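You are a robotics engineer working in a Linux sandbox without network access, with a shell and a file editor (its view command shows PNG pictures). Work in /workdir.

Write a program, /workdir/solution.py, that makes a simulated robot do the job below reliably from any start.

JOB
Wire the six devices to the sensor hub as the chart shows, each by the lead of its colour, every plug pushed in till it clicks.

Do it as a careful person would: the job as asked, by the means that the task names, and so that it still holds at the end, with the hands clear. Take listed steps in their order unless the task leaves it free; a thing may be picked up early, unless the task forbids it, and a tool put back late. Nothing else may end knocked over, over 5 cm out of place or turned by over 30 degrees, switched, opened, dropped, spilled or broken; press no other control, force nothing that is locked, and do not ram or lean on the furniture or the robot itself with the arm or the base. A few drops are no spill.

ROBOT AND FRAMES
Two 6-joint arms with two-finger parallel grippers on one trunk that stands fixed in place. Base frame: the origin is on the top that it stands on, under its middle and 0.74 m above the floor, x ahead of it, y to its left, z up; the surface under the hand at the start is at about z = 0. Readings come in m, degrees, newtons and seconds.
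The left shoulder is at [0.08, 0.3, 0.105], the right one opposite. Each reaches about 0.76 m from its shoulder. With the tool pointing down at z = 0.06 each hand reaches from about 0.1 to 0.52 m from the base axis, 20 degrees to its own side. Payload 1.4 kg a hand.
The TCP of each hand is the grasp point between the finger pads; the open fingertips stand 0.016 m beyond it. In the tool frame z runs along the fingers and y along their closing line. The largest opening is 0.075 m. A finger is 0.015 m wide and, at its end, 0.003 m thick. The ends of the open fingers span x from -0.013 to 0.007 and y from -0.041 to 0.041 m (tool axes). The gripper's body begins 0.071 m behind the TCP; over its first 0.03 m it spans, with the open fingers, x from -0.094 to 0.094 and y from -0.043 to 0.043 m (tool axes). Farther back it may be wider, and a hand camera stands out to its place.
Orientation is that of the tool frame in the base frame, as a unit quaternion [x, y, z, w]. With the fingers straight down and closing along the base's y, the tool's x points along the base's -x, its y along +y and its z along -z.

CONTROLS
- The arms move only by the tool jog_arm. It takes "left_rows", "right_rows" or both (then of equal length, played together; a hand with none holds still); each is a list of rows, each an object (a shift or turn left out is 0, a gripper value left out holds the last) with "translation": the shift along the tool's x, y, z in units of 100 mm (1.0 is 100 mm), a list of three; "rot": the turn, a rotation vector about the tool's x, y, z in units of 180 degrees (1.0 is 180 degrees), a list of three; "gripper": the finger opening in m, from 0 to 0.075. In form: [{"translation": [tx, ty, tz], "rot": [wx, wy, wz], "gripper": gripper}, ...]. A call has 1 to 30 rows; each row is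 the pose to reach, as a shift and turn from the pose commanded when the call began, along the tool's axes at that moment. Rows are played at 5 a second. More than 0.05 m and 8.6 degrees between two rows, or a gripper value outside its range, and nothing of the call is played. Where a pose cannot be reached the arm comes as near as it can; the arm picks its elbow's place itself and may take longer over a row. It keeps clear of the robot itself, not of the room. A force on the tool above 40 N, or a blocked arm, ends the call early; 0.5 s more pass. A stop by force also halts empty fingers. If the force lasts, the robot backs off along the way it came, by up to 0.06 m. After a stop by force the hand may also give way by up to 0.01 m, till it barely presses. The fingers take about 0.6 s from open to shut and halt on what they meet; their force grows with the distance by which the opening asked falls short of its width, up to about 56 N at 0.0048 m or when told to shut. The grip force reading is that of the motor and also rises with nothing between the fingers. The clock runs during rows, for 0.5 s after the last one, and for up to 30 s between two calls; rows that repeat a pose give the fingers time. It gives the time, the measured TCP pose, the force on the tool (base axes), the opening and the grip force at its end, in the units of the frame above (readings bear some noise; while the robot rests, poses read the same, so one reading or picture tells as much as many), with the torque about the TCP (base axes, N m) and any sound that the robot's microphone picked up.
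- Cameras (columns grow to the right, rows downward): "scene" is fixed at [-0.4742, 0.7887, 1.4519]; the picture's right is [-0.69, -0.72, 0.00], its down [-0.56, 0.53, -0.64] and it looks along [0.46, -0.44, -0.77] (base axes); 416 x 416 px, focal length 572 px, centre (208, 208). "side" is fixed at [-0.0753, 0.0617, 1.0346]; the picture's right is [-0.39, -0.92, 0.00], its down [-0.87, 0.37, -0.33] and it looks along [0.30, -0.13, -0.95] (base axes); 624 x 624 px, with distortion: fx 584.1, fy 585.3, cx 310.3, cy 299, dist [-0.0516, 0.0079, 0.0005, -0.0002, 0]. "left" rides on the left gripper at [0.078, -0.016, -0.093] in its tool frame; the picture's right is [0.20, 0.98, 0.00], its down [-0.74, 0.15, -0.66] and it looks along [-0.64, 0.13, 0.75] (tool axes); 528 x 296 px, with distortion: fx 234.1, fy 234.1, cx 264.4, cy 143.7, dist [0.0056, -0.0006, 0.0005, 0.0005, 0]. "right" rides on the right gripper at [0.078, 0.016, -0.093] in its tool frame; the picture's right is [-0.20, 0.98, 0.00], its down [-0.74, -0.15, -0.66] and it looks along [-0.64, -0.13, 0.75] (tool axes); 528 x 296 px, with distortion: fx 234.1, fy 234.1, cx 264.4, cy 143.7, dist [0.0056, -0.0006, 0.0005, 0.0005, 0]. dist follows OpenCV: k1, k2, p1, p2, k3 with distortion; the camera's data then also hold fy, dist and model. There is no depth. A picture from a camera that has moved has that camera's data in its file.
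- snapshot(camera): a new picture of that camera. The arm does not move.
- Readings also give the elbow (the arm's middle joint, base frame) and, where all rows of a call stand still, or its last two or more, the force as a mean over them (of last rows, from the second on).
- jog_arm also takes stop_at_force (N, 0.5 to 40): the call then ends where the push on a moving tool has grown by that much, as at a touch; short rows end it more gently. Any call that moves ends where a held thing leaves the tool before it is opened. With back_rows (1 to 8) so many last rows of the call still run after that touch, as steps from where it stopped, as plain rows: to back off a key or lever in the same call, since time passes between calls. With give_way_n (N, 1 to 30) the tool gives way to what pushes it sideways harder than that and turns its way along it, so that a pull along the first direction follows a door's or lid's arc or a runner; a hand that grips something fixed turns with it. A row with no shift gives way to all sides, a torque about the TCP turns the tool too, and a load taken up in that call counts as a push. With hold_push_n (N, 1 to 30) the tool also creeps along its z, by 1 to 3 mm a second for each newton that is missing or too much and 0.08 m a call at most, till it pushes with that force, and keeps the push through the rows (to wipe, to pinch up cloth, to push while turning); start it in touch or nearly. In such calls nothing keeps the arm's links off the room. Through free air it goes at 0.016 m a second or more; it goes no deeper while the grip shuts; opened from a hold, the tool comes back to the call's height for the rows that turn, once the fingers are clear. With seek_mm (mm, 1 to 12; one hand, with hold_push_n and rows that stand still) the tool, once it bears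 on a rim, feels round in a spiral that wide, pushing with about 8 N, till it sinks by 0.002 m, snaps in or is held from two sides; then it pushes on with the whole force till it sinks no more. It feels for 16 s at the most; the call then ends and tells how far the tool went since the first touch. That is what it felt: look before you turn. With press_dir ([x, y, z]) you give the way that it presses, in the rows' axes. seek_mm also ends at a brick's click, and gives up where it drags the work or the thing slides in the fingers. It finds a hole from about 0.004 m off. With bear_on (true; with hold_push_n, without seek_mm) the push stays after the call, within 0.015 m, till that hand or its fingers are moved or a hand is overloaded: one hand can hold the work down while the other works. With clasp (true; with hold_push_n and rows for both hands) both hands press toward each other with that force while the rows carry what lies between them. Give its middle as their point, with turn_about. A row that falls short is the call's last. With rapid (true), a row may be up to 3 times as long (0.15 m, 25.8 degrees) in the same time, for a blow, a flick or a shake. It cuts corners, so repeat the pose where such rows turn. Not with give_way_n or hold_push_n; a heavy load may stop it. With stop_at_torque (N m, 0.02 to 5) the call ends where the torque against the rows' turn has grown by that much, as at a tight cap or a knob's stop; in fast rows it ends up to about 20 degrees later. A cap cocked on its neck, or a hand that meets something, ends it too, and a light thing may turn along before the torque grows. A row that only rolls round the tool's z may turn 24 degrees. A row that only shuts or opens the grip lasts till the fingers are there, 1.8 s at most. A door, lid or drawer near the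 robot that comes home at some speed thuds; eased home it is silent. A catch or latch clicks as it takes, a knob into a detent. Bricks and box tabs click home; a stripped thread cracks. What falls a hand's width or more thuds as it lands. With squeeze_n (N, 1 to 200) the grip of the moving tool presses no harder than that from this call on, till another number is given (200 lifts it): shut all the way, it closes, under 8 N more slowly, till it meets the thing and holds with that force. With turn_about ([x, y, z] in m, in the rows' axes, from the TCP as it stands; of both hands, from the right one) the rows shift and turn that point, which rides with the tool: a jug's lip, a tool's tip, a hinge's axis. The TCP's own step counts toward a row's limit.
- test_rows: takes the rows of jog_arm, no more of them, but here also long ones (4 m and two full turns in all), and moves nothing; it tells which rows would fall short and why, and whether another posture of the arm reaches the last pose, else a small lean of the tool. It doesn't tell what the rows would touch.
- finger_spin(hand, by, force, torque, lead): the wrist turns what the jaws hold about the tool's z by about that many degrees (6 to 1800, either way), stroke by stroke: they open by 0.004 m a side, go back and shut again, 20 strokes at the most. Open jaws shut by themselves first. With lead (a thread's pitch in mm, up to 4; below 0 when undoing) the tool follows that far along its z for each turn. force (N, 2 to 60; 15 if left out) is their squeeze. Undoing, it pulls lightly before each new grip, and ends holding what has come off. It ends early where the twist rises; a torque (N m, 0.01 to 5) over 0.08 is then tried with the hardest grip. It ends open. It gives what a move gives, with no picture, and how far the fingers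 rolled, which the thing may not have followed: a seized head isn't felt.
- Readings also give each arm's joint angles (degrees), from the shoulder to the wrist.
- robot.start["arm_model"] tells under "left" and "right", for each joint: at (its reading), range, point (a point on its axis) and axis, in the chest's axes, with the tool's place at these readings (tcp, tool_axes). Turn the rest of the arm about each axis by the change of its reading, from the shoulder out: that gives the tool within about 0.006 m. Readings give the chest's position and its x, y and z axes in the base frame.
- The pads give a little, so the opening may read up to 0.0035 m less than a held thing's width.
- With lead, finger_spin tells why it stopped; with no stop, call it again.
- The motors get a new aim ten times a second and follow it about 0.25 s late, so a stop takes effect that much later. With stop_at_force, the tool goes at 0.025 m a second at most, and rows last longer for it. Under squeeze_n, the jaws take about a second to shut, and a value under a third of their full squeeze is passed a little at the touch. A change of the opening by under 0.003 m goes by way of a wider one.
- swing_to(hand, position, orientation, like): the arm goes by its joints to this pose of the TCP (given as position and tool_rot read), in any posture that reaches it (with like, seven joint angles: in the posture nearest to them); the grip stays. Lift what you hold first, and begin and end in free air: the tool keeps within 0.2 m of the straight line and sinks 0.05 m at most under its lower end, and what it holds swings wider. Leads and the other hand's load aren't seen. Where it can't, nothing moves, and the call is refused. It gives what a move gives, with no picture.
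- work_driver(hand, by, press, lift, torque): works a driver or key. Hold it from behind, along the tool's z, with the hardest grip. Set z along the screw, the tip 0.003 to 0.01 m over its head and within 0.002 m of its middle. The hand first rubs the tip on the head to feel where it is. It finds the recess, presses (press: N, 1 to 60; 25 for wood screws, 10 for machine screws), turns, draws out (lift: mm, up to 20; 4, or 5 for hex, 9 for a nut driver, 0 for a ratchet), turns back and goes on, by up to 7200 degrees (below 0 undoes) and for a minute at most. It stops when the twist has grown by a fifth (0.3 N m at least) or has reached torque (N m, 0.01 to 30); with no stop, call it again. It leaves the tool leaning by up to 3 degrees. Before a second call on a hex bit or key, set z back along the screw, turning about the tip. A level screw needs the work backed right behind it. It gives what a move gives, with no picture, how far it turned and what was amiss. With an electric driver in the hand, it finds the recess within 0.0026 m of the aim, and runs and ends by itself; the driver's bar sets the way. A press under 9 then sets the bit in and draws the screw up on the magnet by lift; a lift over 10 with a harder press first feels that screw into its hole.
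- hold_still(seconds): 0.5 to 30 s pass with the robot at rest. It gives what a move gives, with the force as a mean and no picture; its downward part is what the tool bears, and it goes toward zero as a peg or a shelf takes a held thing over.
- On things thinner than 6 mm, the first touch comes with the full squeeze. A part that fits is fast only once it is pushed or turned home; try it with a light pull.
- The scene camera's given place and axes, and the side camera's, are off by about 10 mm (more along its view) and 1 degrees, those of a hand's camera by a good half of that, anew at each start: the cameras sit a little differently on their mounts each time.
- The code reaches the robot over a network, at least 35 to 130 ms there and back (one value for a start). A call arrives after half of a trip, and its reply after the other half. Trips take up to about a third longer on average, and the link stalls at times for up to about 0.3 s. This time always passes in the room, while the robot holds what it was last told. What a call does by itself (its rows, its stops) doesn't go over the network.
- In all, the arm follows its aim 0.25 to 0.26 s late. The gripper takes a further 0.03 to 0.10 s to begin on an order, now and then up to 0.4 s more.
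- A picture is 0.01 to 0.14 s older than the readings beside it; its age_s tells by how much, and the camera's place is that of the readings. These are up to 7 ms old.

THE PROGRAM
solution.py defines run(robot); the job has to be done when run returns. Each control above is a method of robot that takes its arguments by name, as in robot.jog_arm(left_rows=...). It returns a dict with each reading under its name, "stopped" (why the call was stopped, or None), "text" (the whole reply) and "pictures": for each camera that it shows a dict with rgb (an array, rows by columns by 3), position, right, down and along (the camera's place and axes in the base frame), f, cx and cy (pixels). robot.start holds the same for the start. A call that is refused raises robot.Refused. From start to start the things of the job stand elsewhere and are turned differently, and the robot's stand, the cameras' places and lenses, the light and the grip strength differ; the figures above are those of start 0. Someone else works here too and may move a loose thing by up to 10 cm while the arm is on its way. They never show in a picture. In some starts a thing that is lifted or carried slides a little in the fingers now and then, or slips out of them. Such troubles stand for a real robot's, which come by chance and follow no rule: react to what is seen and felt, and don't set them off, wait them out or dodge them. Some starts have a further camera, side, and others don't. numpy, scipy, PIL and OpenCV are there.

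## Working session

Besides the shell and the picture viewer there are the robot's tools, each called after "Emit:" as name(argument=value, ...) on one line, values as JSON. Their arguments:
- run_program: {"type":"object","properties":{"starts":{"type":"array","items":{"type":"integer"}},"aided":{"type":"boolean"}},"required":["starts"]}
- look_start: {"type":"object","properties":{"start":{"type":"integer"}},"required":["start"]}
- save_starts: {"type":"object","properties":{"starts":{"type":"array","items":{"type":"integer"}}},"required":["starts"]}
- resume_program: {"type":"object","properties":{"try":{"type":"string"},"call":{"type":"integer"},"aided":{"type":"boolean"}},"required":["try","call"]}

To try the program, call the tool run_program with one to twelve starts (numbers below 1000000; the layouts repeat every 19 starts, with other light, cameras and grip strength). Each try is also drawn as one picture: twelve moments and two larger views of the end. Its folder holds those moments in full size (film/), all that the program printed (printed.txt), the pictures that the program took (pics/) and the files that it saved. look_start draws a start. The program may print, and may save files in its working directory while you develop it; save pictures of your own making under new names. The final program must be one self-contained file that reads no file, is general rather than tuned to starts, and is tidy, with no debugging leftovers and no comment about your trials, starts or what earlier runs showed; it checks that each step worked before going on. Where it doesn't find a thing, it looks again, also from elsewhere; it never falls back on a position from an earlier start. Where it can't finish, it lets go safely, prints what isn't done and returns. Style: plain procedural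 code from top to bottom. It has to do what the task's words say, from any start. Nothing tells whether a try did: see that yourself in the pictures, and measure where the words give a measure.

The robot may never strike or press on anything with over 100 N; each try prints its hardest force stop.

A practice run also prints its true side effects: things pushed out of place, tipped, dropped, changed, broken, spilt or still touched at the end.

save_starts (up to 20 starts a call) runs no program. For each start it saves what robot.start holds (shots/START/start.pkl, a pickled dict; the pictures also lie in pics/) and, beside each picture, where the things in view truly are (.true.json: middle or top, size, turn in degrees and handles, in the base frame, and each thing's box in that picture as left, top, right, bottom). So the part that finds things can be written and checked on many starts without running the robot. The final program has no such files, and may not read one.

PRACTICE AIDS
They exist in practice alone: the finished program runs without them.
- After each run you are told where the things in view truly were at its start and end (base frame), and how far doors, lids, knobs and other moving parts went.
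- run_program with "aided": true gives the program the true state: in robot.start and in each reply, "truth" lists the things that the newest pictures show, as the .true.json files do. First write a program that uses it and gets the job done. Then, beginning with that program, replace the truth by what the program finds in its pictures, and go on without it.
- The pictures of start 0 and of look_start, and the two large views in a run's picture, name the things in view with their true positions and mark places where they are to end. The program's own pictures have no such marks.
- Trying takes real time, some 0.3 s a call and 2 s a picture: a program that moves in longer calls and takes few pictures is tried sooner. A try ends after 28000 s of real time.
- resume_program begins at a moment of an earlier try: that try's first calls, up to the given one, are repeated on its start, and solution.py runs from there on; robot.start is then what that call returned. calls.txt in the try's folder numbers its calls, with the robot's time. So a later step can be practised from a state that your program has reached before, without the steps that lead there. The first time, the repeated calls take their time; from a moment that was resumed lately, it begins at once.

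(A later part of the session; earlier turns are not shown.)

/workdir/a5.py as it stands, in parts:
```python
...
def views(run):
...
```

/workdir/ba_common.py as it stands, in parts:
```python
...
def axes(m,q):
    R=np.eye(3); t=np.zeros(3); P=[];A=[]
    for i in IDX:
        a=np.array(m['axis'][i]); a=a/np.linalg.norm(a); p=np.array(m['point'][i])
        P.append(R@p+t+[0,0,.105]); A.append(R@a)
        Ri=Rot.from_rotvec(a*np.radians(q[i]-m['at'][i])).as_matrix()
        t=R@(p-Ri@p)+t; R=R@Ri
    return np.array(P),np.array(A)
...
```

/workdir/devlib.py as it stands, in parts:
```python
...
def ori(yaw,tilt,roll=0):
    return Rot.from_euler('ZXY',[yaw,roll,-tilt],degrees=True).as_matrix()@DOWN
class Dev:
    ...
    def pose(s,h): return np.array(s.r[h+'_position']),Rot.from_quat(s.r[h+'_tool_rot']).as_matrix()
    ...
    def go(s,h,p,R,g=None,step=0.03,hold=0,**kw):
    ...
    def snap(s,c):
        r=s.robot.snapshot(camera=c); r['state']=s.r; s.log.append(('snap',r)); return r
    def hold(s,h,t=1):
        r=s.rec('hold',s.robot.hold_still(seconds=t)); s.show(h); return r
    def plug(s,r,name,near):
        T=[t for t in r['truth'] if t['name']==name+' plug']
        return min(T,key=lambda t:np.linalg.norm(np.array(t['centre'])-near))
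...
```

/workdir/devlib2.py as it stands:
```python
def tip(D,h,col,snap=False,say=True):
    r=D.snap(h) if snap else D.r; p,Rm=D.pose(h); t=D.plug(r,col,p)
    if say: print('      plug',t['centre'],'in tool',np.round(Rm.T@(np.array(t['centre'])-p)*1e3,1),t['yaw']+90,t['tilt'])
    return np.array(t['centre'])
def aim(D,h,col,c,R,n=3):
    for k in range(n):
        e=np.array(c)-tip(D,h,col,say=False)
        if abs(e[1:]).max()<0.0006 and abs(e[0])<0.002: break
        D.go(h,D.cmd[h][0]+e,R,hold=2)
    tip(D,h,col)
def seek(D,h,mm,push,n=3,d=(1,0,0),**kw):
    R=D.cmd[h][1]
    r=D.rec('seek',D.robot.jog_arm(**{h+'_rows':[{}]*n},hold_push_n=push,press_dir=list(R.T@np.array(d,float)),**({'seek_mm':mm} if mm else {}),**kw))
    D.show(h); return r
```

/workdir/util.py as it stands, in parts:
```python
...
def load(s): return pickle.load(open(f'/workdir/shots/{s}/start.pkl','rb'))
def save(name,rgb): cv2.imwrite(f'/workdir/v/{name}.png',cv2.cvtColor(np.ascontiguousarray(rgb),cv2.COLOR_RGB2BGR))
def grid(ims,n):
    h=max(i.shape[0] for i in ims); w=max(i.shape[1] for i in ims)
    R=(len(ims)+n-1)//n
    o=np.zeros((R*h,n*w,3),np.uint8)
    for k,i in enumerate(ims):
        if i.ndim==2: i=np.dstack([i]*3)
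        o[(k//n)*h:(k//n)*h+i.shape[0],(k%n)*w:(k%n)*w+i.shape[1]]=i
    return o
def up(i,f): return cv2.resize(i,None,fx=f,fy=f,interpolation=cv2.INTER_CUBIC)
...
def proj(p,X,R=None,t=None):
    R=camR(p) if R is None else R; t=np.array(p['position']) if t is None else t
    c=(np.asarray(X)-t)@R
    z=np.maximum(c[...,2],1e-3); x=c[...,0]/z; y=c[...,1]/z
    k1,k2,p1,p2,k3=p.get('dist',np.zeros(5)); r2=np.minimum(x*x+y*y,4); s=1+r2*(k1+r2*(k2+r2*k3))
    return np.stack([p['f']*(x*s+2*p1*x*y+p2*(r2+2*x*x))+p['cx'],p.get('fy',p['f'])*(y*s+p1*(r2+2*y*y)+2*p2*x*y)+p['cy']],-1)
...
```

Emit:
resume_program(try="003_start8", call=24, aided=true)

```text
start 8: the program ran to its end; ended at 54 s after 23 calls; force stops 0; side effects: sw orange lead a is still touched; picture: runs/007_start8/film.png
truly, at the start (base frame, m): grey lead middle [0.19, 0.064, 0.004]; grey plug middle [0.282, 0.151, 0.007], turned -60.0 degrees; grey plug middle [0.313, 0.095, 0.007], turned -63.0 degrees; yellow lead middle [0.29, 0.042, 0.003]; yellow plug middle [0.412, 0.073, 0.007], turned -91.0 degrees; yellow plug middle [0.412, 0.009, 0.007], turned -91.0 degrees; orange lead middle [0.234, 0.338, 0.003]; orange plug middle [0.359, 0.316, 0.007], turned -114.0 degrees; orange plug middle [0.332, 0.258, 0.007], turned -114.0 degrees; blue lead middle [0.265, -0.192, 0.004]; blue plug middle [0.391, -0.184, 0.008], turned -98.0 degrees; blue plug middle [0.379, -0.245, 0.007], turned -101.0 degrees; green lead middle [0.203, -0.311, 0.003]; green plug middle [0.33, -0.313, 0.007], turned -106.0 degrees; green plug middle [0.312, -0.375, 0.007], turned -106.0 degrees; purple lead middle [0.299, -0.145, 0.004]
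truly, at the end (base frame, m): grey lead middle [0.191, 0.061, 0.004]; grey plug middle [0.291, 0.132, 0.007], turned -67.0 degrees; grey plug middle [0.313, 0.095, 0.007], turned -63.0 degrees; yellow lead middle [0.29, 0.042, 0.003]; yellow plug middle [0.412, 0.073, 0.007], turned -91.0 degrees; yellow plug middle [0.412, 0.009, 0.007], turned -91.0 degrees; orange lead middle [0.307, 0.108, 0.029]; orange plug middle [0.45, 0.067, 0.036], turned -91.0 degrees; orange plug middle [0.398, 0.161, 0.007], turned 99.0 degrees; blue lead middle [0.265, -0.192, 0.004]; blue plug middle [0.391, -0.184, 0.008], turned -98.0 degrees; blue plug middle [0.379, -0.245, 0.007], turned -101.0 degrees; green lead middle [0.203, -0.311, 0.003]; green plug middle [0.33, -0.313, 0.007], turned -106.0 degrees; green plug middle [0.312, -0.375, 0.007], turned -106.0 degrees; purple lead middle [0.299, -0.145, 0.004]
1 l cmd [0.3527 0.3179 0.0519] err [0.  0.  0.1] [0. 0. 0.] F [0.1, 0.0, -2.0] gap 0.0127 56.7 t 31.1
2 l cmd [0.4  0.25 0.06] err [-3.9 -0.5 -2. ] [ 0.1  0.8 -2.4] F [-2.3, 0.5, -0.2] gap 0.0127 57.4 t 32.8
3 l cmd [0.415  0.0675 0.046 ] err [-1.  -1.2 -0.5] [-0.1 -0.1 -0.7] F [-2.8, 2.3, -0.7] gap 0.0127 57.3 t 35.4
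      plug [0.419, 0.068, 0.033] in tool [ 3.4  1.5 13.1] -1.0 89
5 r cmd [ 0.4  -0.06  0.06] err [-1.6 -4.4 -1.3] [-0.6  0.2 -0.4] F [-3.1, -2.8, -0.8] gap 0.075 0.1 t 38.6
6 l cmd [0.432 0.067 0.048] err [-0.4  0.  -0.1] [-0.2 -0.5  0.3] F [-3.4, 2.5, -0.9] gap 0.0127 56.9 t 39.9
7 l cmd [0.432  0.0665 0.047 ] err [-0.3  0.6  1. ] [-0.2 -0.5  0.3] F [-3.8, 2.7, -0.7] gap 0.0127 57.4 t 41.1
8 l cmd [0.432 0.066 0.046] err [-0.6  1.   0.9] [-0.  -0.4  0.2] F [-0.7, 0.0, 1.2] gap 0.0127 57.3 t 42.3
      plug [0.436, 0.068, 0.035] in tool [ 3.4  0.7 12.3] 0.0 89
11 l cmd [0.436 0.066 0.046] err [-0.9  1.1  0.7] [ 0.1 -0.5  0.4] F [-3.4, 2.1, -1.2] gap 0.0127 57.1 t 44.1
      plug [0.44, 0.068, 0.035] in tool [ 3.1  0.6 12.3] 1.0 90
12 l cmd [0.44  0.066 0.046] err [0.2 1.3 1. ] [-0.1 -0.6  0.5] F [-4.0, 2.3, -1.0] gap 0.0127 56.8 t 45.5
      plug [0.445, 0.068, 0.035] in tool [ 3.4  0.4 12.5] 1.0 90
13 l cmd [0.444 0.066 0.046] err [-2.1  0.3  1.2] [-0.1 -0.2  0.1] F [-4.5, 2.1, 0.5] gap 0.0127 57.1 t 46.9
      plug [0.446, 0.067, 0.035] in tool [ 4.   0.5 12.3] 0.0 89
16 l cmd [0.448 0.066 0.046] err [-4.8  0.8  1.2] [-0.   0.4 -0.1] F [-6.4, 1.7, 2.5] gap 0.0127 57.0 t 48.6
      plug [0.447, 0.067, 0.035] in tool [ 4.1 -0.  12.1] 0.0 89
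17 l cmd [0.452 0.066 0.046] err [-7.7  1.1  1.2] [ 0.1  1.  -0.3] F [-9.1, 2.9, 5.6] gap 0.0127 57.2 t 50.1
      plug [0.448, 0.067, 0.036] in tool [ 3.5 -0.3 11.3] -1.0 88
20 l cmd [0.456 0.066 0.046] err [-10.    1.4   0.9] [ 0.3  1.5 -0.5] F [-10.5, 0.8, 8.8] gap 0.0127 57.3 t 51.8
      plug [0.449, 0.067, 0.036] in tool [ 3.8 -0.6 10.6] -1.0 88
21 l cmd [0.46  0.066 0.046] err [-13.2   1.7   1. ] [ 0.6  2.2 -0.7] F [-12.3, 1.5, 10.3] gap 0.0127 57.4 t 53.2
      plug [0.45, 0.067, 0.036] in tool [ 3.6 -1.  10.9] -1.0 87
```

```bash
cd /workdir; python3 - <<'E'
from util import *
L=pickle.load(open('runs/007_start8/log.pkl','rb'))
ims=[]
for t,r in L:
    if t=='snap' and 'right' in r['pictures']:
        s=r['pictures']['right']; u=proj(s,np.array([0.455,0.0675,0.035])).astype(int)
        ims.append(up(s['rgb'][u[1]-35:u[1]+35,u[0]-50:u[0]+50][::-1,::-1],5))
ims+=[up(r['pictures']['left']['rgb'][85:190,200:350][::-1,::-1],3.33) for t,r in L if t=='snap' and 'left' in r['pictures']][1:3]
save('t',grid(ims,2))
E
```

```text
(no output)
```

View /workdir/v/t.png

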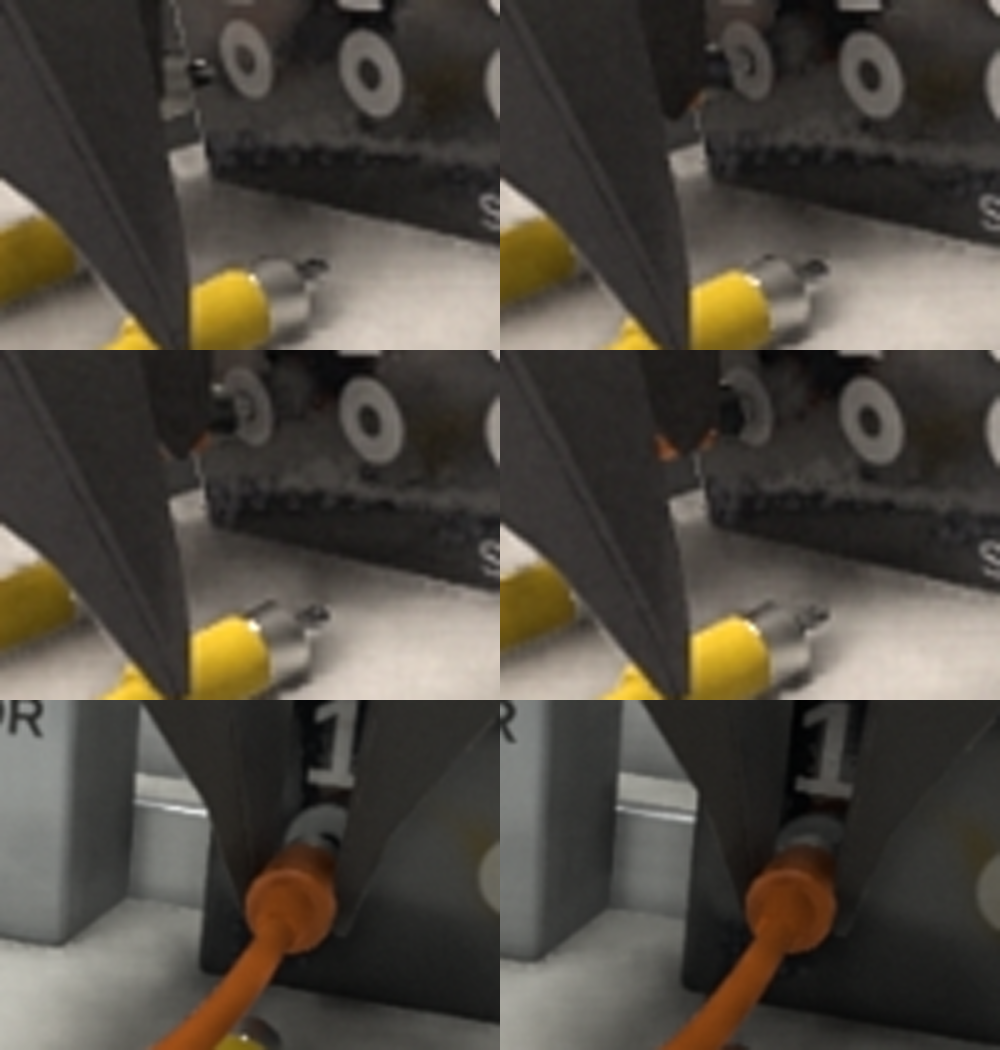

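```bash
cd /workdir; cat runs/007_start8/calls.txt | tail -26 | tr '\n' ';'; cat devlib.py devlib2.py > solution.py; cat >> solution.py <<'E'
def run(robot):
    D=Dev(robot); h='left'
    D.hold(h,0.5)
    # commanded pose is unknown here, so work in steps
    R=ori(3.5,36.5); D.cmd[h]=(np.array([0.46,0.066,0.046]),R)
    p=D.cmd[h][0].copy(); D.snap(h)
    for k in range(1,9):
        r=D.go(h,p+[0.004*k,0,0],R,step=0.002,hold=1); tip(D,h,'orange')
        if r['stopped'] or 'click' in r['text']: print(r['text'][-400:]); break
    D.snap('right'); D.snap(h)
    D.save()
E
```

```text
22 28.2 s snapshot;23 28.4 s snapshot;24 30.0 s jog_arm;25 31.1 s hold_still;26 32.8 s jog_arm;27 35.4 s jog_arm;28 35.6 s snapshot;29 38.6 s jog_arm;30 39.9 s jog_arm;31 41.1 s jog_arm;32 42.3 s jog_arm;33 42.5 s snapshot;34 42.6 s snapshot;35 44.1 s jog_arm;36 45.5 s jog_arm;37 46.9 s jog_arm;38 47.0 s snapshot;39 47.2 s snapshot;40 48.6 s jog_arm;41 50.1 s jog_arm;42 50.2 s snapshot;43 50.3 s snapshot;44 51.8 s jog_arm;45 53.2 s jog_arm;46 53.4 s snapshot;47 53.5 s snapshot;
```

Emit:
resume_program(try="007_start8", call=47, aided=true)

```text
start 8: the program ran to its end; ended at 66 s after 12 calls; force stops 0; side effects: sw orange lead a is still touched; picture: runs/008_start8/film.png
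truly, at the start (base frame, m): grey lead middle [0.19, 0.064, 0.004]; grey plug middle [0.282, 0.151, 0.007], turned -60.0 degrees; grey plug middle [0.313, 0.095, 0.007], turned -63.0 degrees; yellow lead middle [0.29, 0.042, 0.003]; yellow plug middle [0.412, 0.073, 0.007], turned -91.0 degrees; yellow plug middle [0.412, 0.009, 0.007], turned -91.0 degrees; orange lead middle [0.234, 0.338, 0.003]; orange plug middle [0.359, 0.316, 0.007], turned -114.0 degrees; orange plug middle [0.332, 0.258, 0.007], turned -114.0 degrees; blue lead middle [0.265, -0.192, 0.004]; blue plug middle [0.391, -0.184, 0.008], turned -98.0 degrees; blue plug middle [0.379, -0.245, 0.007], turned -101.0 degrees; green lead middle [0.203, -0.311, 0.003]; green plug middle [0.33, -0.313, 0.007], turned -106.0 degrees; green plug middle [0.312, -0.375, 0.007], turned -106.0 degrees; purple lead middle [0.299, -0.145, 0.004]
truly, at the end (base frame, m): grey lead middle [0.191, 0.061, 0.004]; grey plug middle [0.291, 0.132, 0.007], turned -66.0 degrees; grey plug middle [0.313, 0.095, 0.007], turned -63.0 degrees; yellow lead middle [0.29, 0.042, 0.003]; yellow plug middle [0.412, 0.073, 0.007], turned -91.0 degrees; yellow plug middle [0.412, 0.009, 0.007], turned -91.0 degrees; orange lead middle [0.309, 0.107, 0.028]; orange plug middle [0.454, 0.068, 0.035], turned -92.0 degrees; orange plug middle [0.398, 0.161, 0.007], turned 99.0 degrees; blue lead middle [0.265, -0.192, 0.004]; blue plug middle [0.391, -0.184, 0.008], turned -98.0 degrees; blue plug middle [0.379, -0.245, 0.007], turned -101.0 degrees; green lead middle [0.203, -0.311, 0.003]; green plug middle [0.33, -0.313, 0.007], turned -106.0 degrees; green plug middle [0.312, -0.375, 0.007], turned -106.0 degrees; purple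 lead middle [0.299, -0.145, 0.004]
1 l cmd [0.4469 0.0676 0.047 ] err [0. 0. 0.] [0. 0. 0.] F [-13.1, 1.5, 10.9] gap 0.0127 56.7 t 54.6
3 l cmd [0.464 0.066 0.046] err [-16.4   2.    1. ] [ 0.6  2.8 -1. ] F [-14.5, 1.4, 13.8] gap 0.0127 57.4 t 56.2
      plug [0.45, 0.067, 0.036] in tool [ 4.1 -1.3 10.4] -2.0 86
4 l cmd [0.468 0.066 0.046] err [-19.5   2.3   1.2] [ 0.7  3.5 -1.2] F [-16.6, 0.9, 15.6] gap 0.0127 57.2 t 57.6
      plug [0.451, 0.068, 0.037] in tool [ 3.5 -0.6  9.9] -2.0 86
   !! None {'heard': 'snap'}
5 l cmd [0.472 0.066 0.046] err [-20.2   2.4   0.6] [ 0.8  3.5 -1. ] F [-16.3, 1.4, 14.7] gap 0.0127 57.0 t 59.0
      plug [0.454, 0.067, 0.036] in tool [ 4.  -1.7 10. ] -2.0 86
6 l cmd [0.476 0.066 0.046] err [-23.8   2.7   0.3] [ 0.8  4.6 -1.4] F [-18.2, 1.6, 18.2] gap 0.0127 57.4 t 60.5
      plug [0.454, 0.068, 0.036] in tool [ 3.9 -1.   9.7] -2.0 86
7 l cmd [0.48  0.066 0.046] err [-26.9   2.8  -0.3] [ 0.8  5.3 -1.5] F [-19.0, 1.9, 18.6] gap 0.0127 57.1 t 61.9
      plug [0.455, 0.068, 0.035] in tool [ 3.9 -1.1 10.1] -2.0 89
8 l cmd [0.484 0.066 0.046] err [-30.4   3.1  -1.1] [ 1.   6.2 -1.5] F [-20.2, 0.9, 19.5] gap 0.0127 56.7 t 63.4
      plug [0.455, 0.068, 0.035] in tool [ 3.8 -1.4  9.2] -2.0 91
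9 l cmd [0.488 0.066 0.046] err [-34.    3.5  -1.5] [ 1.   6.6 -1.4] F [-25.6, 1.1, 20.2] gap 0.0127 57.3 t 64.8
      plug [0.455, 0.068, 0.035] in tool [ 3.9 -1.8  8.7] -2.0 91
10 l cmd [0.492 0.066 0.046] err [-38.    3.7  -1.9] [ 1.2  7.6 -1.1] F [-27.8, 0.3, 23.0] gap 0.0127 57.5 t 66.1
      plug [0.454, 0.068, 0.035] in tool [ 4.4 -1.9  7.9] -2.0 90
```

```bash
cd /workdir
python3 - <<'E'
from util import *; from kin import *; from ba_common import axes
np.set_printoptions(precision=2,suppress=True,linewidth=190)
st=load(8); m=st['arm_model']['left']
for run in('007','008'):
  L=pickle.load(open(f'runs/{run}_start8/log.pkl','rb'))
  for t,r in L:
    if 'cmd' in r and r['cmd'][0]=='left':
        h,p,R=r['cmd']; q=np.array(r['left_joint angles']); pm=np.array(r['left_position']); Rm=Rot.from_quat(r['left_tool_rot']).as_matrix()
        P,A=axes(m,q); J=np.r_[np.cross(A,pm-P).T,A.T]
        dq=np.linalg.solve(J,np.r_[p-pm,Rot.from_matrix(R@Rm.T).as_rotvec()])
        tau=-J.T@np.r_[r['left_ft_force'],r['left_torque']]
        print(p*1e3,'dq',np.degrees(dq),'tau',tau,'k',tau/dq,r['left_torque'])
E
```

```text
[400. 250.  60.] dq [ 0.29  0.3  -0.47 -0.32  1.58  2.17] tau [ 0.   -0.23 -0.85 -0.59  0.    0.07] k [  0.37 -43.42 102.8  107.36   0.09   1.87] [0.01, 0.05, -0.05]
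[415.   67.5  46. ] dq [-0.16  0.21 -0.49  0.64  0.26  0.58] tau [ 0.13 -0.46 -1.31 -0.83 -0.04  0.12] k [ -47.59 -126.39  154.48  -75.17   -8.62   11.63] [-0.02, -0.03, -0.03]
[432.  67.  48.] dq [-0.15  0.31 -0.63  0.67 -0.37 -0.33] tau [ 0.18 -0.55 -1.51 -0.95 -0.05  0.05] k [ -69.32 -100.88  136.    -81.39    7.85   -9.39] [-0.05, -0.05, 0.04]
[432.   66.5  47. ] dq [-0.07  0.45 -0.57  0.49 -0.33 -0.26] tau [ 0.13 -0.53 -1.61 -1.07 -0.07  0.12] k [-110.08  -66.61  161.59 -124.24   11.7   -26.27] [0.0, -0.04, 0.01]
[432.  66.  46.] dq [-0.06  0.44 -0.53  0.33 -0.33 -0.16] tau [-0.1   0.51  0.26  0.02 -0.03 -0.05] k [106.83  66.15 -27.89   2.71   5.31  19.29] [-0.01, -0.04, 0.06]
[436.  66.  46.] dq [-0.14  0.47 -0.66  0.4  -0.55 -0.31] tau [ 0.04 -0.69 -1.56 -0.95 -0.    0.06] k [ -14.88  -83.65  135.62 -134.93    0.18  -10.72] [-0.02, -0.04, 0.04]
[440.  66.  46.] dq [-0.02  0.47 -0.67  0.63 -0.51 -0.27] tau [-0.04 -0.65 -1.67 -1.07  0.02  0.08] k [131.72 -78.09 143.82 -96.72  -1.75 -17.1 ] [-0.02, -0.04, 0.02]
[444.  66.  46.] dq [-0.18  0.6  -0.65  0.2  -0.19 -0.22] tau [-0.23  0.02 -1.21 -0.95 -0.    0.07] k [  71.92    2.28  107.19 -274.39    0.    -19.14] [-0.02, -0.1, 0.02]
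[448.  66.  46.] dq [-0.21  0.81 -0.72 -0.43  0.17 -0.2 ] tau [-0.82  0.8  -0.96 -1.08  0.13  0.06] k [227.98  56.67  76.23 145.81  44.5  -18.54] [-0.01, -0.1, 0.02]
[452.  66.  46.] dq [-0.3   0.93 -0.66 -1.21  0.42 -0.23] tau [-0.93  2.05 -0.73 -1.4   0.01  0.07] k [180.64 126.52  62.94  66.09   0.77 -18.3 ] [-0.02, -0.21, 0.07]
[456.  66.  46.] dq [-0.37  1.01 -0.68 -1.75  0.6  -0.2 ] tau [-2.07  3.49  0.39 -1.08  0.29 -0.02] k [320.2  198.12 -32.63  35.43  28.     4.29] [-0.03, -0.27, 0.06]
[460.  66.  46.] dq [-0.5   1.05 -0.47 -2.76  0.82 -0.16] tau [-2.25  4.04  0.3  -1.42  0.3   0.05] k [260.01 220.76 -36.86  29.59  21.1  -19.1 ] [-0.02, -0.29, 0.03]
[464.  66.  46.] dq [-0.57  1.26 -0.59 -3.38  1.16 -0.16] tau [-2.78  5.49  0.93 -1.54  0.36  0.04] k [279.52 250.32 -90.14  26.19  17.84 -14.82] [-0.02, -0.34, 0.04]
[468.  66.  46.] dq [-0.61  1.38 -0.52 -4.2   1.57 -0.15] tau [-3.44  6.26  1.14 -1.72  0.54 -0.  ] k [ 325.21  259.84 -125.61   23.43   19.57    0.28] [-0.03, -0.41, 0.06]
[472.  66.  46.] dq [-0.68  1.41 -0.72 -4.14  1.4  -0.32] tau [-3.16  5.86  0.79 -1.85  0.48  0.02] k [266.94 237.46 -63.24  25.6   19.76  -2.7 ] [-0.03, -0.36, 0.07]
[476.  66.  46.] dq [-0.68  1.37 -0.45 -5.25  2.02 -0.24] tau [-3.5   7.36  1.46 -1.98  0.52 -0.01] k [ 297.18  308.01 -185.52   21.58   14.63    1.7 ] [-0.07, -0.43, 0.08]
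[480.  66.  46.] dq [-0.69  1.46 -0.58 -5.79  2.5  -0.31] tau [-3.58  7.44  1.26 -2.25  0.55  0.03] k [ 296.1   291.46 -125.48   22.22   12.61   -6.44] [-0.03, -0.4, 0.07]
[484.  66.  46.] dq [-0.81  1.37 -0.46 -6.69  2.71 -0.46] tau [-4.19  7.77  1.33 -2.4   0.82 -0.06] k [ 296.8   323.8  -165.03   20.56   17.28    7.62] [-0.06, -0.34, 0.12]
[488.  66.  46.] dq [-0.96  1.63 -0.86 -7.1   2.78 -0.8 ] tau [-5.21  8.68  1.07 -2.59  0.59 -0.18] k [311.76 304.86 -71.5   20.95  12.18  12.78] [-0.02, -1.44, 0.26]
[492.  66.  46.] dq [-1.08  1.53 -0.62 -8.24  3.01 -1.34] tau [-5.96  9.91  1.59 -2.75  0.73 -0.26] k [ 316.17  372.01 -146.02   19.11   13.82   11.27] [0.0, -1.58, 0.32]
```

```bash
cd /workdir; cat >> devlib2.py <<'E'
IDX=[0,1,3,4,5,6]
def axes(m,q):
    R=np.eye(3); t=np.zeros(3); P=[];A=[]
    for i in IDX:
        a=np.array(m['axis'][i]); a=a/np.linalg.norm(a); p=np.array(m['point'][i])
        P.append(R@p+t+[0,0,.105]); A.append(R@a)
        Ri=Rot.from_rotvec(a*np.radians(q[i]-m['at'][i])).as_matrix()
        t=R@(p-Ri@p)+t; R=R@Ri
    return np.array(P),np.array(A)
KP=np.array([300,300,300,11,11,11.])
def lean(D,m,h,F,p,R,tipoff=(0.03,0,-0.01)):
    P,A=axes(m,D.r[h+'_joint angles']); pm=D.pose(h)[0]
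    dq=np.cross(A,pm+tipoff-P)@np.array(F,float)/KP
    p=np.array(p)
    for i in range(5,-1,-1):
        E=Rot.from_rotvec(A[i]*dq[i]).as_matrix(); p=P[i]+E@(p-P[i]); R=E@R
    return p,R
E
python3 - <<'E'
import pickle
m=pickle.load(open('shots/8/start.pkl','rb'))['arm_model']; open('am.py','w').write('AM='+repr(m)+'\n')
E
cat devlib.py devlib2.py am.py > solution.py; cat >> solution.py <<'E'
def run(robot):
    D=Dev(robot); h='left'; D.show=lambda h:None
    D.hold(h,0.5); D.snap(h)
    R=ori(3.5,36.5); D.cmd[h]=(np.array([0.432,0.066,0.046]),R)
    out=[]
    for y,z in [(0,0),(1,0),(2,0),(3,0),(4,0),(5,0),(6,0),(-1,0),(-2,0),(-3,0),(-4,0),(-5,0),(-6,0),(0,1),(0,2),(0,3),(0,4),(0,5),(0,6),(0,-1),(0,-2),(0,-3),(0,-4),(0,-5),(0,-6)]:
        p=np.array([0.432,0.066+y*1e-3,0.046+z*1e-3])
        D.go(h,p,R,hold=1)
        D.go(h,p+[0.008,0,0],R,hold=2,step=0.004); a=tip(D,h,'orange',say=False); a2=D.pose(h)[0]
        r=D.go(h,*lean(D,AM[h],h,(7,0,0),p+[0.011,0,0],R),step=0.005,hold=2); b=tip(D,h,'orange',say=False); b2=D.pose(h)[0]
        print(y,z,(a*1e3).round(),(b*1e3).round(),((b2-a2)*1e3).round(1),r['left_ft_force'],r.get('heard'))
        if r.get('heard'): break
        D.go(h,p+[0.004,0,0],R,step=0.008)
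    D.save()
E
```

```text
(no output)
```

Emit:
resume_program(try="007_start8", call=34, aided=true)

```text
start 8: the program ran to its end; ended at 218 s after 102 calls; force stops 0; side effects: sw orange lead a is still touched; picture: runs/009_start8/film.png
truly, at the start (base frame, m): grey lead middle [0.19, 0.064, 0.004]; grey plug middle [0.282, 0.151, 0.007], turned -60.0 degrees; grey plug middle [0.313, 0.095, 0.007], turned -63.0 degrees; yellow lead middle [0.29, 0.042, 0.003]; yellow plug middle [0.412, 0.073, 0.007], turned -91.0 degrees; yellow plug middle [0.412, 0.009, 0.007], turned -91.0 degrees; orange lead middle [0.234, 0.338, 0.003]; orange plug middle [0.359, 0.316, 0.007], turned -114.0 degrees; orange plug middle [0.332, 0.258, 0.007], turned -114.0 degrees; blue lead middle [0.265, -0.192, 0.004]; blue plug middle [0.391, -0.184, 0.008], turned -98.0 degrees; blue plug middle [0.379, -0.245, 0.007], turned -101.0 degrees; green lead middle [0.203, -0.311, 0.003]; green plug middle [0.33, -0.313, 0.007], turned -106.0 degrees; green plug middle [0.312, -0.375, 0.007], turned -106.0 degrees; purple lead middle [0.299, -0.145, 0.004]
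truly, at the end (base frame, m): grey lead middle [0.195, 0.059, 0.004]; grey plug middle [0.302, 0.115, 0.007], turned -72.0 degrees; grey plug middle [0.313, 0.095, 0.007], turned -62.0 degrees; yellow lead middle [0.29, 0.042, 0.003]; yellow plug middle [0.412, 0.073, 0.007], turned -91.0 degrees; yellow plug middle [0.412, 0.009, 0.007], turned -91.0 degrees; orange lead middle [0.315, 0.106, 0.026]; orange plug middle [0.45, 0.067, 0.035], turned -89.0 degrees; orange plug middle [0.409, 0.173, 0.007], turned 107.0 degrees; blue lead middle [0.265, -0.192, 0.004]; blue plug middle [0.391, -0.184, 0.008], turned -98.0 degrees; blue plug middle [0.379, -0.245, 0.007], turned -101.0 degrees; green lead middle [0.203, -0.311, 0.003]; green plug middle [0.33, -0.313, 0.007], turned -106.0 degrees; green plug middle [0.312, -0.375, 0.007], turned -106.0 degrees; purple lead middle [0.299, -0.145, 0.004]
0 0 [444.  69.  35.] [449.  67.  35.] [ 6.2 -1.2  1.6] [-5.9, -1.1, -3.0] None
1 0 [444.  69.  34.] [449.  67.  35.] [ 6.2 -1.4  1.9] [-10.1, 4.6, -2.3] None
2 0 [444.  69.  35.] [449.  67.  35.] [ 6.6 -1.8  1.5] [-7.1, 1.2, -3.0] None
3 0 [443.  71.  34.] [448.  67.  35.] [ 6.8 -2.8  2.1] [-9.7, 2.3, -4.4] None
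4 0 [444.  71.  35.] [447.  67.  36.] [ 4.8 -3.1  1.1] [-9.3, -1.9, -4.0] None
5 0 [443.  71.  35.] [446.  71.  36.] [4.3 0.3 1.8] [-12.7, 3.0, 0.7] None
6 0 [443.  74.  35.] [446.  74.  36.] [4.6 0.5 1.4] [-7.6, -0.2, 3.0] None
-1 0 [444.  66.  35.] [448.  67.  35.] [6.1 0.9 1.5] [-9.1, 4.1, -0.5] None
-2 0 [444.  66.  34.] [448.  67.  35.] [5.7 1.1 1.5] [-8.6, 2.1, -2.6] None
-3 0 [444.  65.  35.] [448.  67.  35.] [5.3 2.1 1.9] [-5.2, 0.0, 0.7] None
-4 0 [444.  64.  35.] [448.  67.  35.] [5.9 2.4 1.9] [-7.1, 2.0, 0.1] None
-5 0 [444.  63.  34.] [446.  63.  36.] [3.7 0.2 2.5] [-13.3, 4.1, 0.1] None
-6 0 [443.  62.  35.] [445.  61.  36.] [4.3 0.3 2.1] [-12.9, 2.5, -0.7] None
0 1 [442.  69.  35.] [449.  67.  35.] [ 8.1 -1.8  1.6] [-9.2, 3.4, -3.7] None
0 2 [443.  68.  37.] [447.  67.  37.] [ 5.5 -0.6  1. ] [-10.7, 3.4, -3.3] None
0 3 [442.  68.  37.] [446.  66.  40.] [ 5.2 -0.9  3.2] [-13.2, 4.1, 0.0] None
0 4 [443.  67.  39.] [446.  67.  40.] [4.4 0.2 2.1] [-5.3, -0.2, 2.7] None
0 5 [443.  67.  40.] [445.  67.  41.] [4.  0.6 1.9] [-12.3, 3.0, -0.7] None
0 6 [444.  67.  41.] [446.  67.  42.] [ 3.3 -0.3  1.9] [-5.7, -1.5, 3.0] None
0 -1 [441.  70.  33.] [449.  67.  36.] [ 8.9 -2.3  3.2] [-6.6, 2.8, 0.3] None
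0 -2 [443.  67.  33.] [449.  67.  36.] [ 7.5 -0.2  3.1] [-4.7, -1.0, 2.1] None
0 -3 [443.  67.  32.] [449.  67.  35.] [ 7.5 -0.6  3.7] [-9.5, 3.4, 2.0] None
0 -4 [448.  67.  35.] [449.  67.  35.] [3.9 1.7 0.7] [-10.9, 3.9, 2.8] None
0 -5 [449.  67.  35.] [450.  67.  35.] [2.6 1.8 1.2] [-8.9, 0.0, 2.0] None
0 -6 [449.  67.  35.] [450.  67.  35.] [2.8 1.2 1.4] [-12.6, 3.6, 3.2] None
```

```bash
cd /workdir
cat devlib.py devlib2.py am.py > solution.py; cat >> solution.py <<'E'
def run(robot):
    D=Dev(robot); h='left'; D.show=lambda h:None
    D.hold(h,0.5); D.snap(h)
    R=ori(3.5,36.5); D.cmd[h]=(np.array([0.432,0.066,0.046]),R)
    p=np.array([0.444,0.066,0.046])
    D.go(h,p,R,hold=1,step=0.004)
    def rep(F,r):
        t=D.plug(r,'orange',D.pose(h)[0]); pm,Rm=D.pose(h)
        print(F,(np.array(t['centre'])*1e3).round(),t['yaw']+90,t['tilt'],(pm*1e3).round(1),np.degrees(Rot.from_matrix(Rm@R.T).as_rotvec()).round(1),r['left_ft_force'],r.get('heard'))
    for F in (4,7,10,12,14,16,18,20):
        r=D.go(h,*lean(D,AM[h],h,(F,0,0),p+[0.004,0,0],R),step=0.005,hold=2); rep(F,r)
        if r.get('heard'): break
    p=p+[0.008,0,0]
    for F in (6,0,-4,-8,-12,-16,-20,-24):
        r=D.go(h,*lean(D,AM[h],h,(F,0,0),p,R),step=0.005,hold=2); rep(F,r)
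        if D.pose(h)[0][0]<0.44: break
    D.save()
E
```

```text
(no output)
```

Emit:
resume_program(try="007_start8", call=34, aided=true)

```text
start 8: the program ran to its end; ended at 68 s after 15 calls; force stops 0; side effects: sw orange lead a is still touched; picture: runs/010_start8/film.png
truly, at the start (base frame, m): grey lead middle [0.19, 0.064, 0.004]; grey plug middle [0.282, 0.151, 0.007], turned -60.0 degrees; grey plug middle [0.313, 0.095, 0.007], turned -63.0 degrees; yellow lead middle [0.29, 0.042, 0.003]; yellow plug middle [0.412, 0.073, 0.007], turned -91.0 degrees; yellow plug middle [0.412, 0.009, 0.007], turned -91.0 degrees; orange lead middle [0.234, 0.338, 0.003]; orange plug middle [0.359, 0.316, 0.007], turned -114.0 degrees; orange plug middle [0.332, 0.258, 0.007], turned -114.0 degrees; blue lead middle [0.265, -0.192, 0.004]; blue plug middle [0.391, -0.184, 0.008], turned -98.0 degrees; blue plug middle [0.379, -0.245, 0.007], turned -101.0 degrees; green lead middle [0.203, -0.311, 0.003]; green plug middle [0.33, -0.313, 0.007], turned -106.0 degrees; green plug middle [0.312, -0.375, 0.007], turned -106.0 degrees; purple lead middle [0.299, -0.145, 0.004]
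truly, at the end (base frame, m): grey lead middle [0.192, 0.061, 0.004]; grey plug middle [0.294, 0.127, 0.007], turned -71.0 degrees; grey plug middle [0.313, 0.095, 0.007], turned -63.0 degrees; yellow lead middle [0.288, 0.043, 0.003]; yellow plug middle [0.408, 0.076, 0.007], turned -91.0 degrees; yellow plug middle [0.412, 0.009, 0.007], turned -91.0 degrees; orange lead middle [0.287, 0.128, 0.017]; orange plug middle [0.407, 0.086, 0.02], turned -94.0 degrees; orange plug middle [0.397, 0.172, 0.007], turned -70.0 degrees; blue lead middle [0.265, -0.192, 0.004]; blue plug middle [0.391, -0.184, 0.008], turned -98.0 degrees; blue plug middle [0.379, -0.245, 0.007], turned -101.0 degrees; green lead middle [0.203, -0.311, 0.003]; green plug middle [0.33, -0.313, 0.007], turned -106.0 degrees; green plug middle [0.312, -0.375, 0.007], turned -106.0 degrees; purple lead middle [0.299, -0.145, 0.004]
4 [449.  67.  36.] 0.0 89 [446.   66.7  47.9] [-0.  -0.   0.2] [-9.7, 1.1, 3.0] None
7 [449.  67.  36.] 0.0 89 [447.1  66.6  48.5] [ 0.1 -0.1  0. ] [-11.6, 2.6, 1.4] None
10 [450.  67.  35.] 0.0 89 [448.4  66.9  48.7] [-0.  -0.4  0.2] [-8.8, -1.0, 2.7] None
12 [451.  67.  35.] 0.0 89 [449.3  66.6  49. ] [ 0.1 -0.6  0.4] [-14.4, 3.3, 0.3] None
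   !! None {'heard': 'snap'}
14 [455.  67.  35.] 0.0 90 [453.2  66.6  49. ] [-0.2 -1.5  0.8] [-16.0, 2.4, -0.5] snap
6 [455.  67.  35.] 0.0 89 [451.9  66.8  47.9] [ 0.1 -0.7  0.4] [-8.5, -1.2, 2.8] None
0 [455.  67.  35.] 0.0 89 [450.2  66.3  47.2] [ 0.2 -0.2  0. ] [-1.5, -1.0, 2.9] None
-4 [455.  67.  35.] 0.0 89 [448.9  65.8  46.6] [ 0.   0.2 -0.2] [3.4, -2.9, 5.5] None
-8 [455.  67.  35.] 0.0 89 [445.8  65.1  45.4] [-0.2  1.1 -0.8] [2.7, 0.1, 4.3] None
-12 [455.  67.  35.] 0.0 89 [444.7  64.3  45. ] [-0.   1.4 -1. ] [9.3, -0.9, 5.8] None
-16 [451.  67.  36.] -1.0 88 [440.5  64.9  44.5] [ 0.1  2.2 -1.4] [11.0, -1.2, 9.7] None
   !! None {'heard': 'pop'}
-20 [407.  86.  20.] -4.0 78 [399.4  82.9  30.6] [ 4.3 12.3 -2.7] [7.6, -0.5, 12.0] pop
```

```bash
cd /workdir
python3 - <<'E'
from util import *
L=pickle.load(open('runs/003_start8/log.pkl','rb'))
ims=[r['pictures']['right']['rgb'][::-1,::-1] for t,r in L if t=='snap' and 'right' in r['pictures']]
L=pickle.load(open('runs/007_start8/log.pkl','rb'))
ims+=[r['pictures']['right']['rgb'][::-1,::-1] for t,r in L if t=='snap' and 'right' in r['pictures']][:1]
L=pickle.load(open('runs/006_start8/log.pkl','rb'))
ims+=[r['pictures']['side']['rgb'][100:396,0:528] for t,r in L if t=='snap' and 'side' in r['pictures']][:1]
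save('t',grid(ims,2))
E
```

```text
(no output)
```

View /workdir/v/t.png

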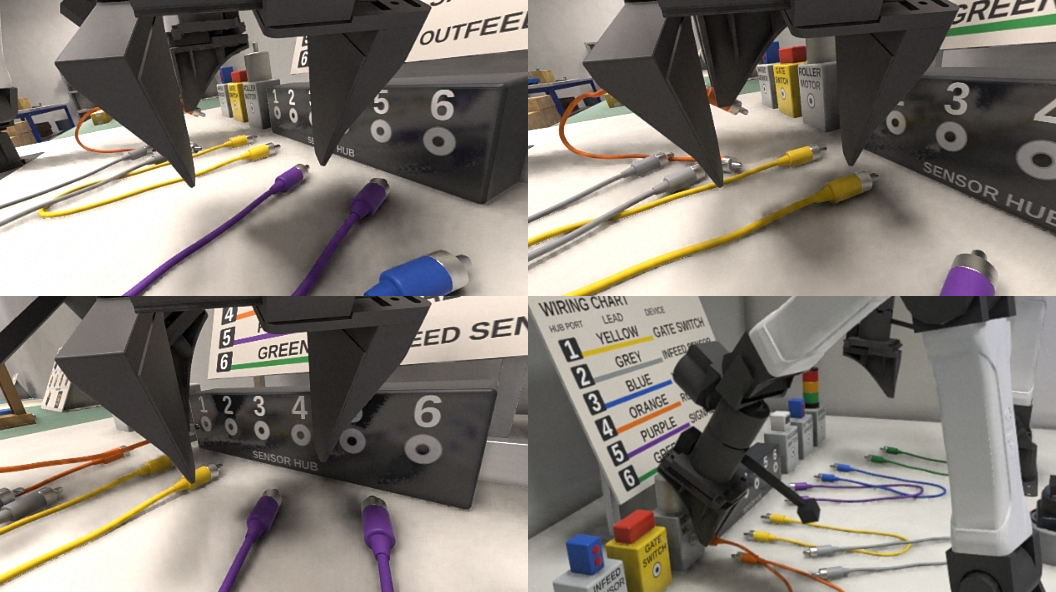

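```bash
cd /workdir; python3 - <<'E'
from util import *
def draw(p,st,h,f,box):
    im=up(p['rgb'],f).copy(); im=(255*(im/255.)**0.6).astype(np.uint8); R=Rot.from_quat(st[h+'_tool_rot']).as_matrix(); t=np.array(st[h+'_position'])
    def L(pts,c):
        u=(proj(p,t+np.array(pts)*1e-3@R.T)+0.5)*f
        cv2.polylines(im,[u.astype(np.int32)],False,c,1)
    L([(-4,0,16),(-45,0,-40),(-64,0,-57),(-94,0,-71)],(255,0,0))
    L([(-94,-43,-71),(94,-43,-71),(94,43,-71),(-94,43,-71),(-94,-43,-71)],(0,255,0))
    L([(-43,-94,-71),(43,-94,-71),(43,94,-71),(-43,94,-71),(-43,-94,-71)],(0,255,255))
    L([(0,0,0),(0,0,-150)],(255,255,0))
    u=(proj(p,t+R@[0,0,-0.06])*f).astype(int)
    return im[max(0,u[1]-box):u[1]+box,max(0,u[0]-box):u[0]+box]
ims=[]
L=pickle.load(open('runs/006_start8/log.pkl','rb'))
r=[r for t,r in L if t=='snap' and 'side' in r['pictures']][0]
ims.append(draw(r['pictures']['side'],r['state'],'left',2.5,280)); ims.append(draw(r['pictures']['side'],r['state'],'right',4,280))
save('t',grid(ims,2))
E
```

```text
(no output)
```

View /workdir/v/t.png

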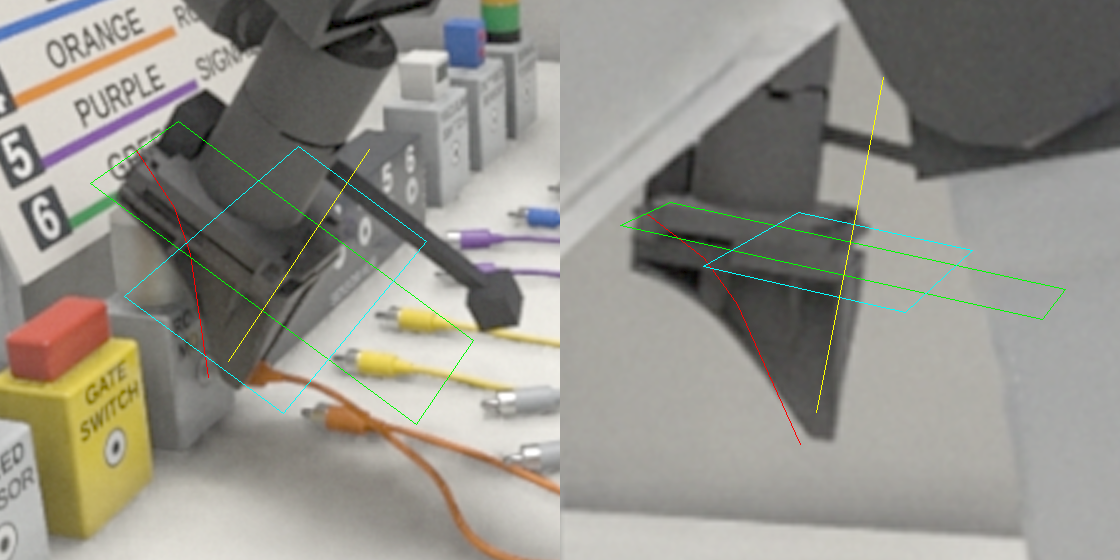

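```bash
cd /workdir
cat a5.py | head -20; python3 - <<'E'
from util import *; from a5 import views
V,T,st0=views('005_start8')
print(V[0][1].keys(), {k:v for k,v in V[0][1].items() if k!='rgb'})
ims=[V[i][1]['rgb'] for i in (0,2,18,20)]
save('t',grid([up(np.clip(255*(i[90:,100:430]/255.)**0.6,0,255).astype(np.uint8),1.8) for i in ims],2))
E
```

```text
from util import *
from scipy import ndimage as ndi
import colorsys
def views(run):
    L=pickle.load(open(f'/workdir/runs/{run}/log.pkl','rb')); out=[]; T={}
    for t,r in L:
        for th in r.get('truth',[]):
            if 'plug' in th['name']: T[tuple(th['centre'])]=th
        if t=='snap':
            for c,p in r['pictures'].items():
                if c in('left','right'): out.append((c,p,r['state']))
    return out,list(T.values()),L[0][1]
if __name__=='__main__':
  for s in (8,1,2,6,13):
    V,T,_=views(f'005_start{s}')
    for hand in('left','right'):
        acc=[];W=[]
        for c,p,st in V:
            if c!=hand: continue
            a=p['rgb'][:110].astype(np.float32); w=np.median(a.reshape(-1,3),0); W.append(w); a=a/w*w.mean()
dict_keys(['position', 'right', 'down', 'along', 'f', 'cx', 'cy', 'fy', 'dist', 'model', 'age_s', 'rgb']) {'position': array([0.2128, 0.2821, 0.2373]), 'right': array([-0.2099,  0.9774, -0.0251]), 'down': array([0.6811, 0.1646, 0.7134]), 'along': array([ 0.7015,  0.1327, -0.7003]), 'f': 234.1, 'cx': 264.4, 'cy': 143.7, 'fy': 234.1, 'dist': array([ 0.0056, -0.0006,  0.0005,  0.0005,  0.    ]), 'model': 'radial', 'age_s': 0.125}
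```

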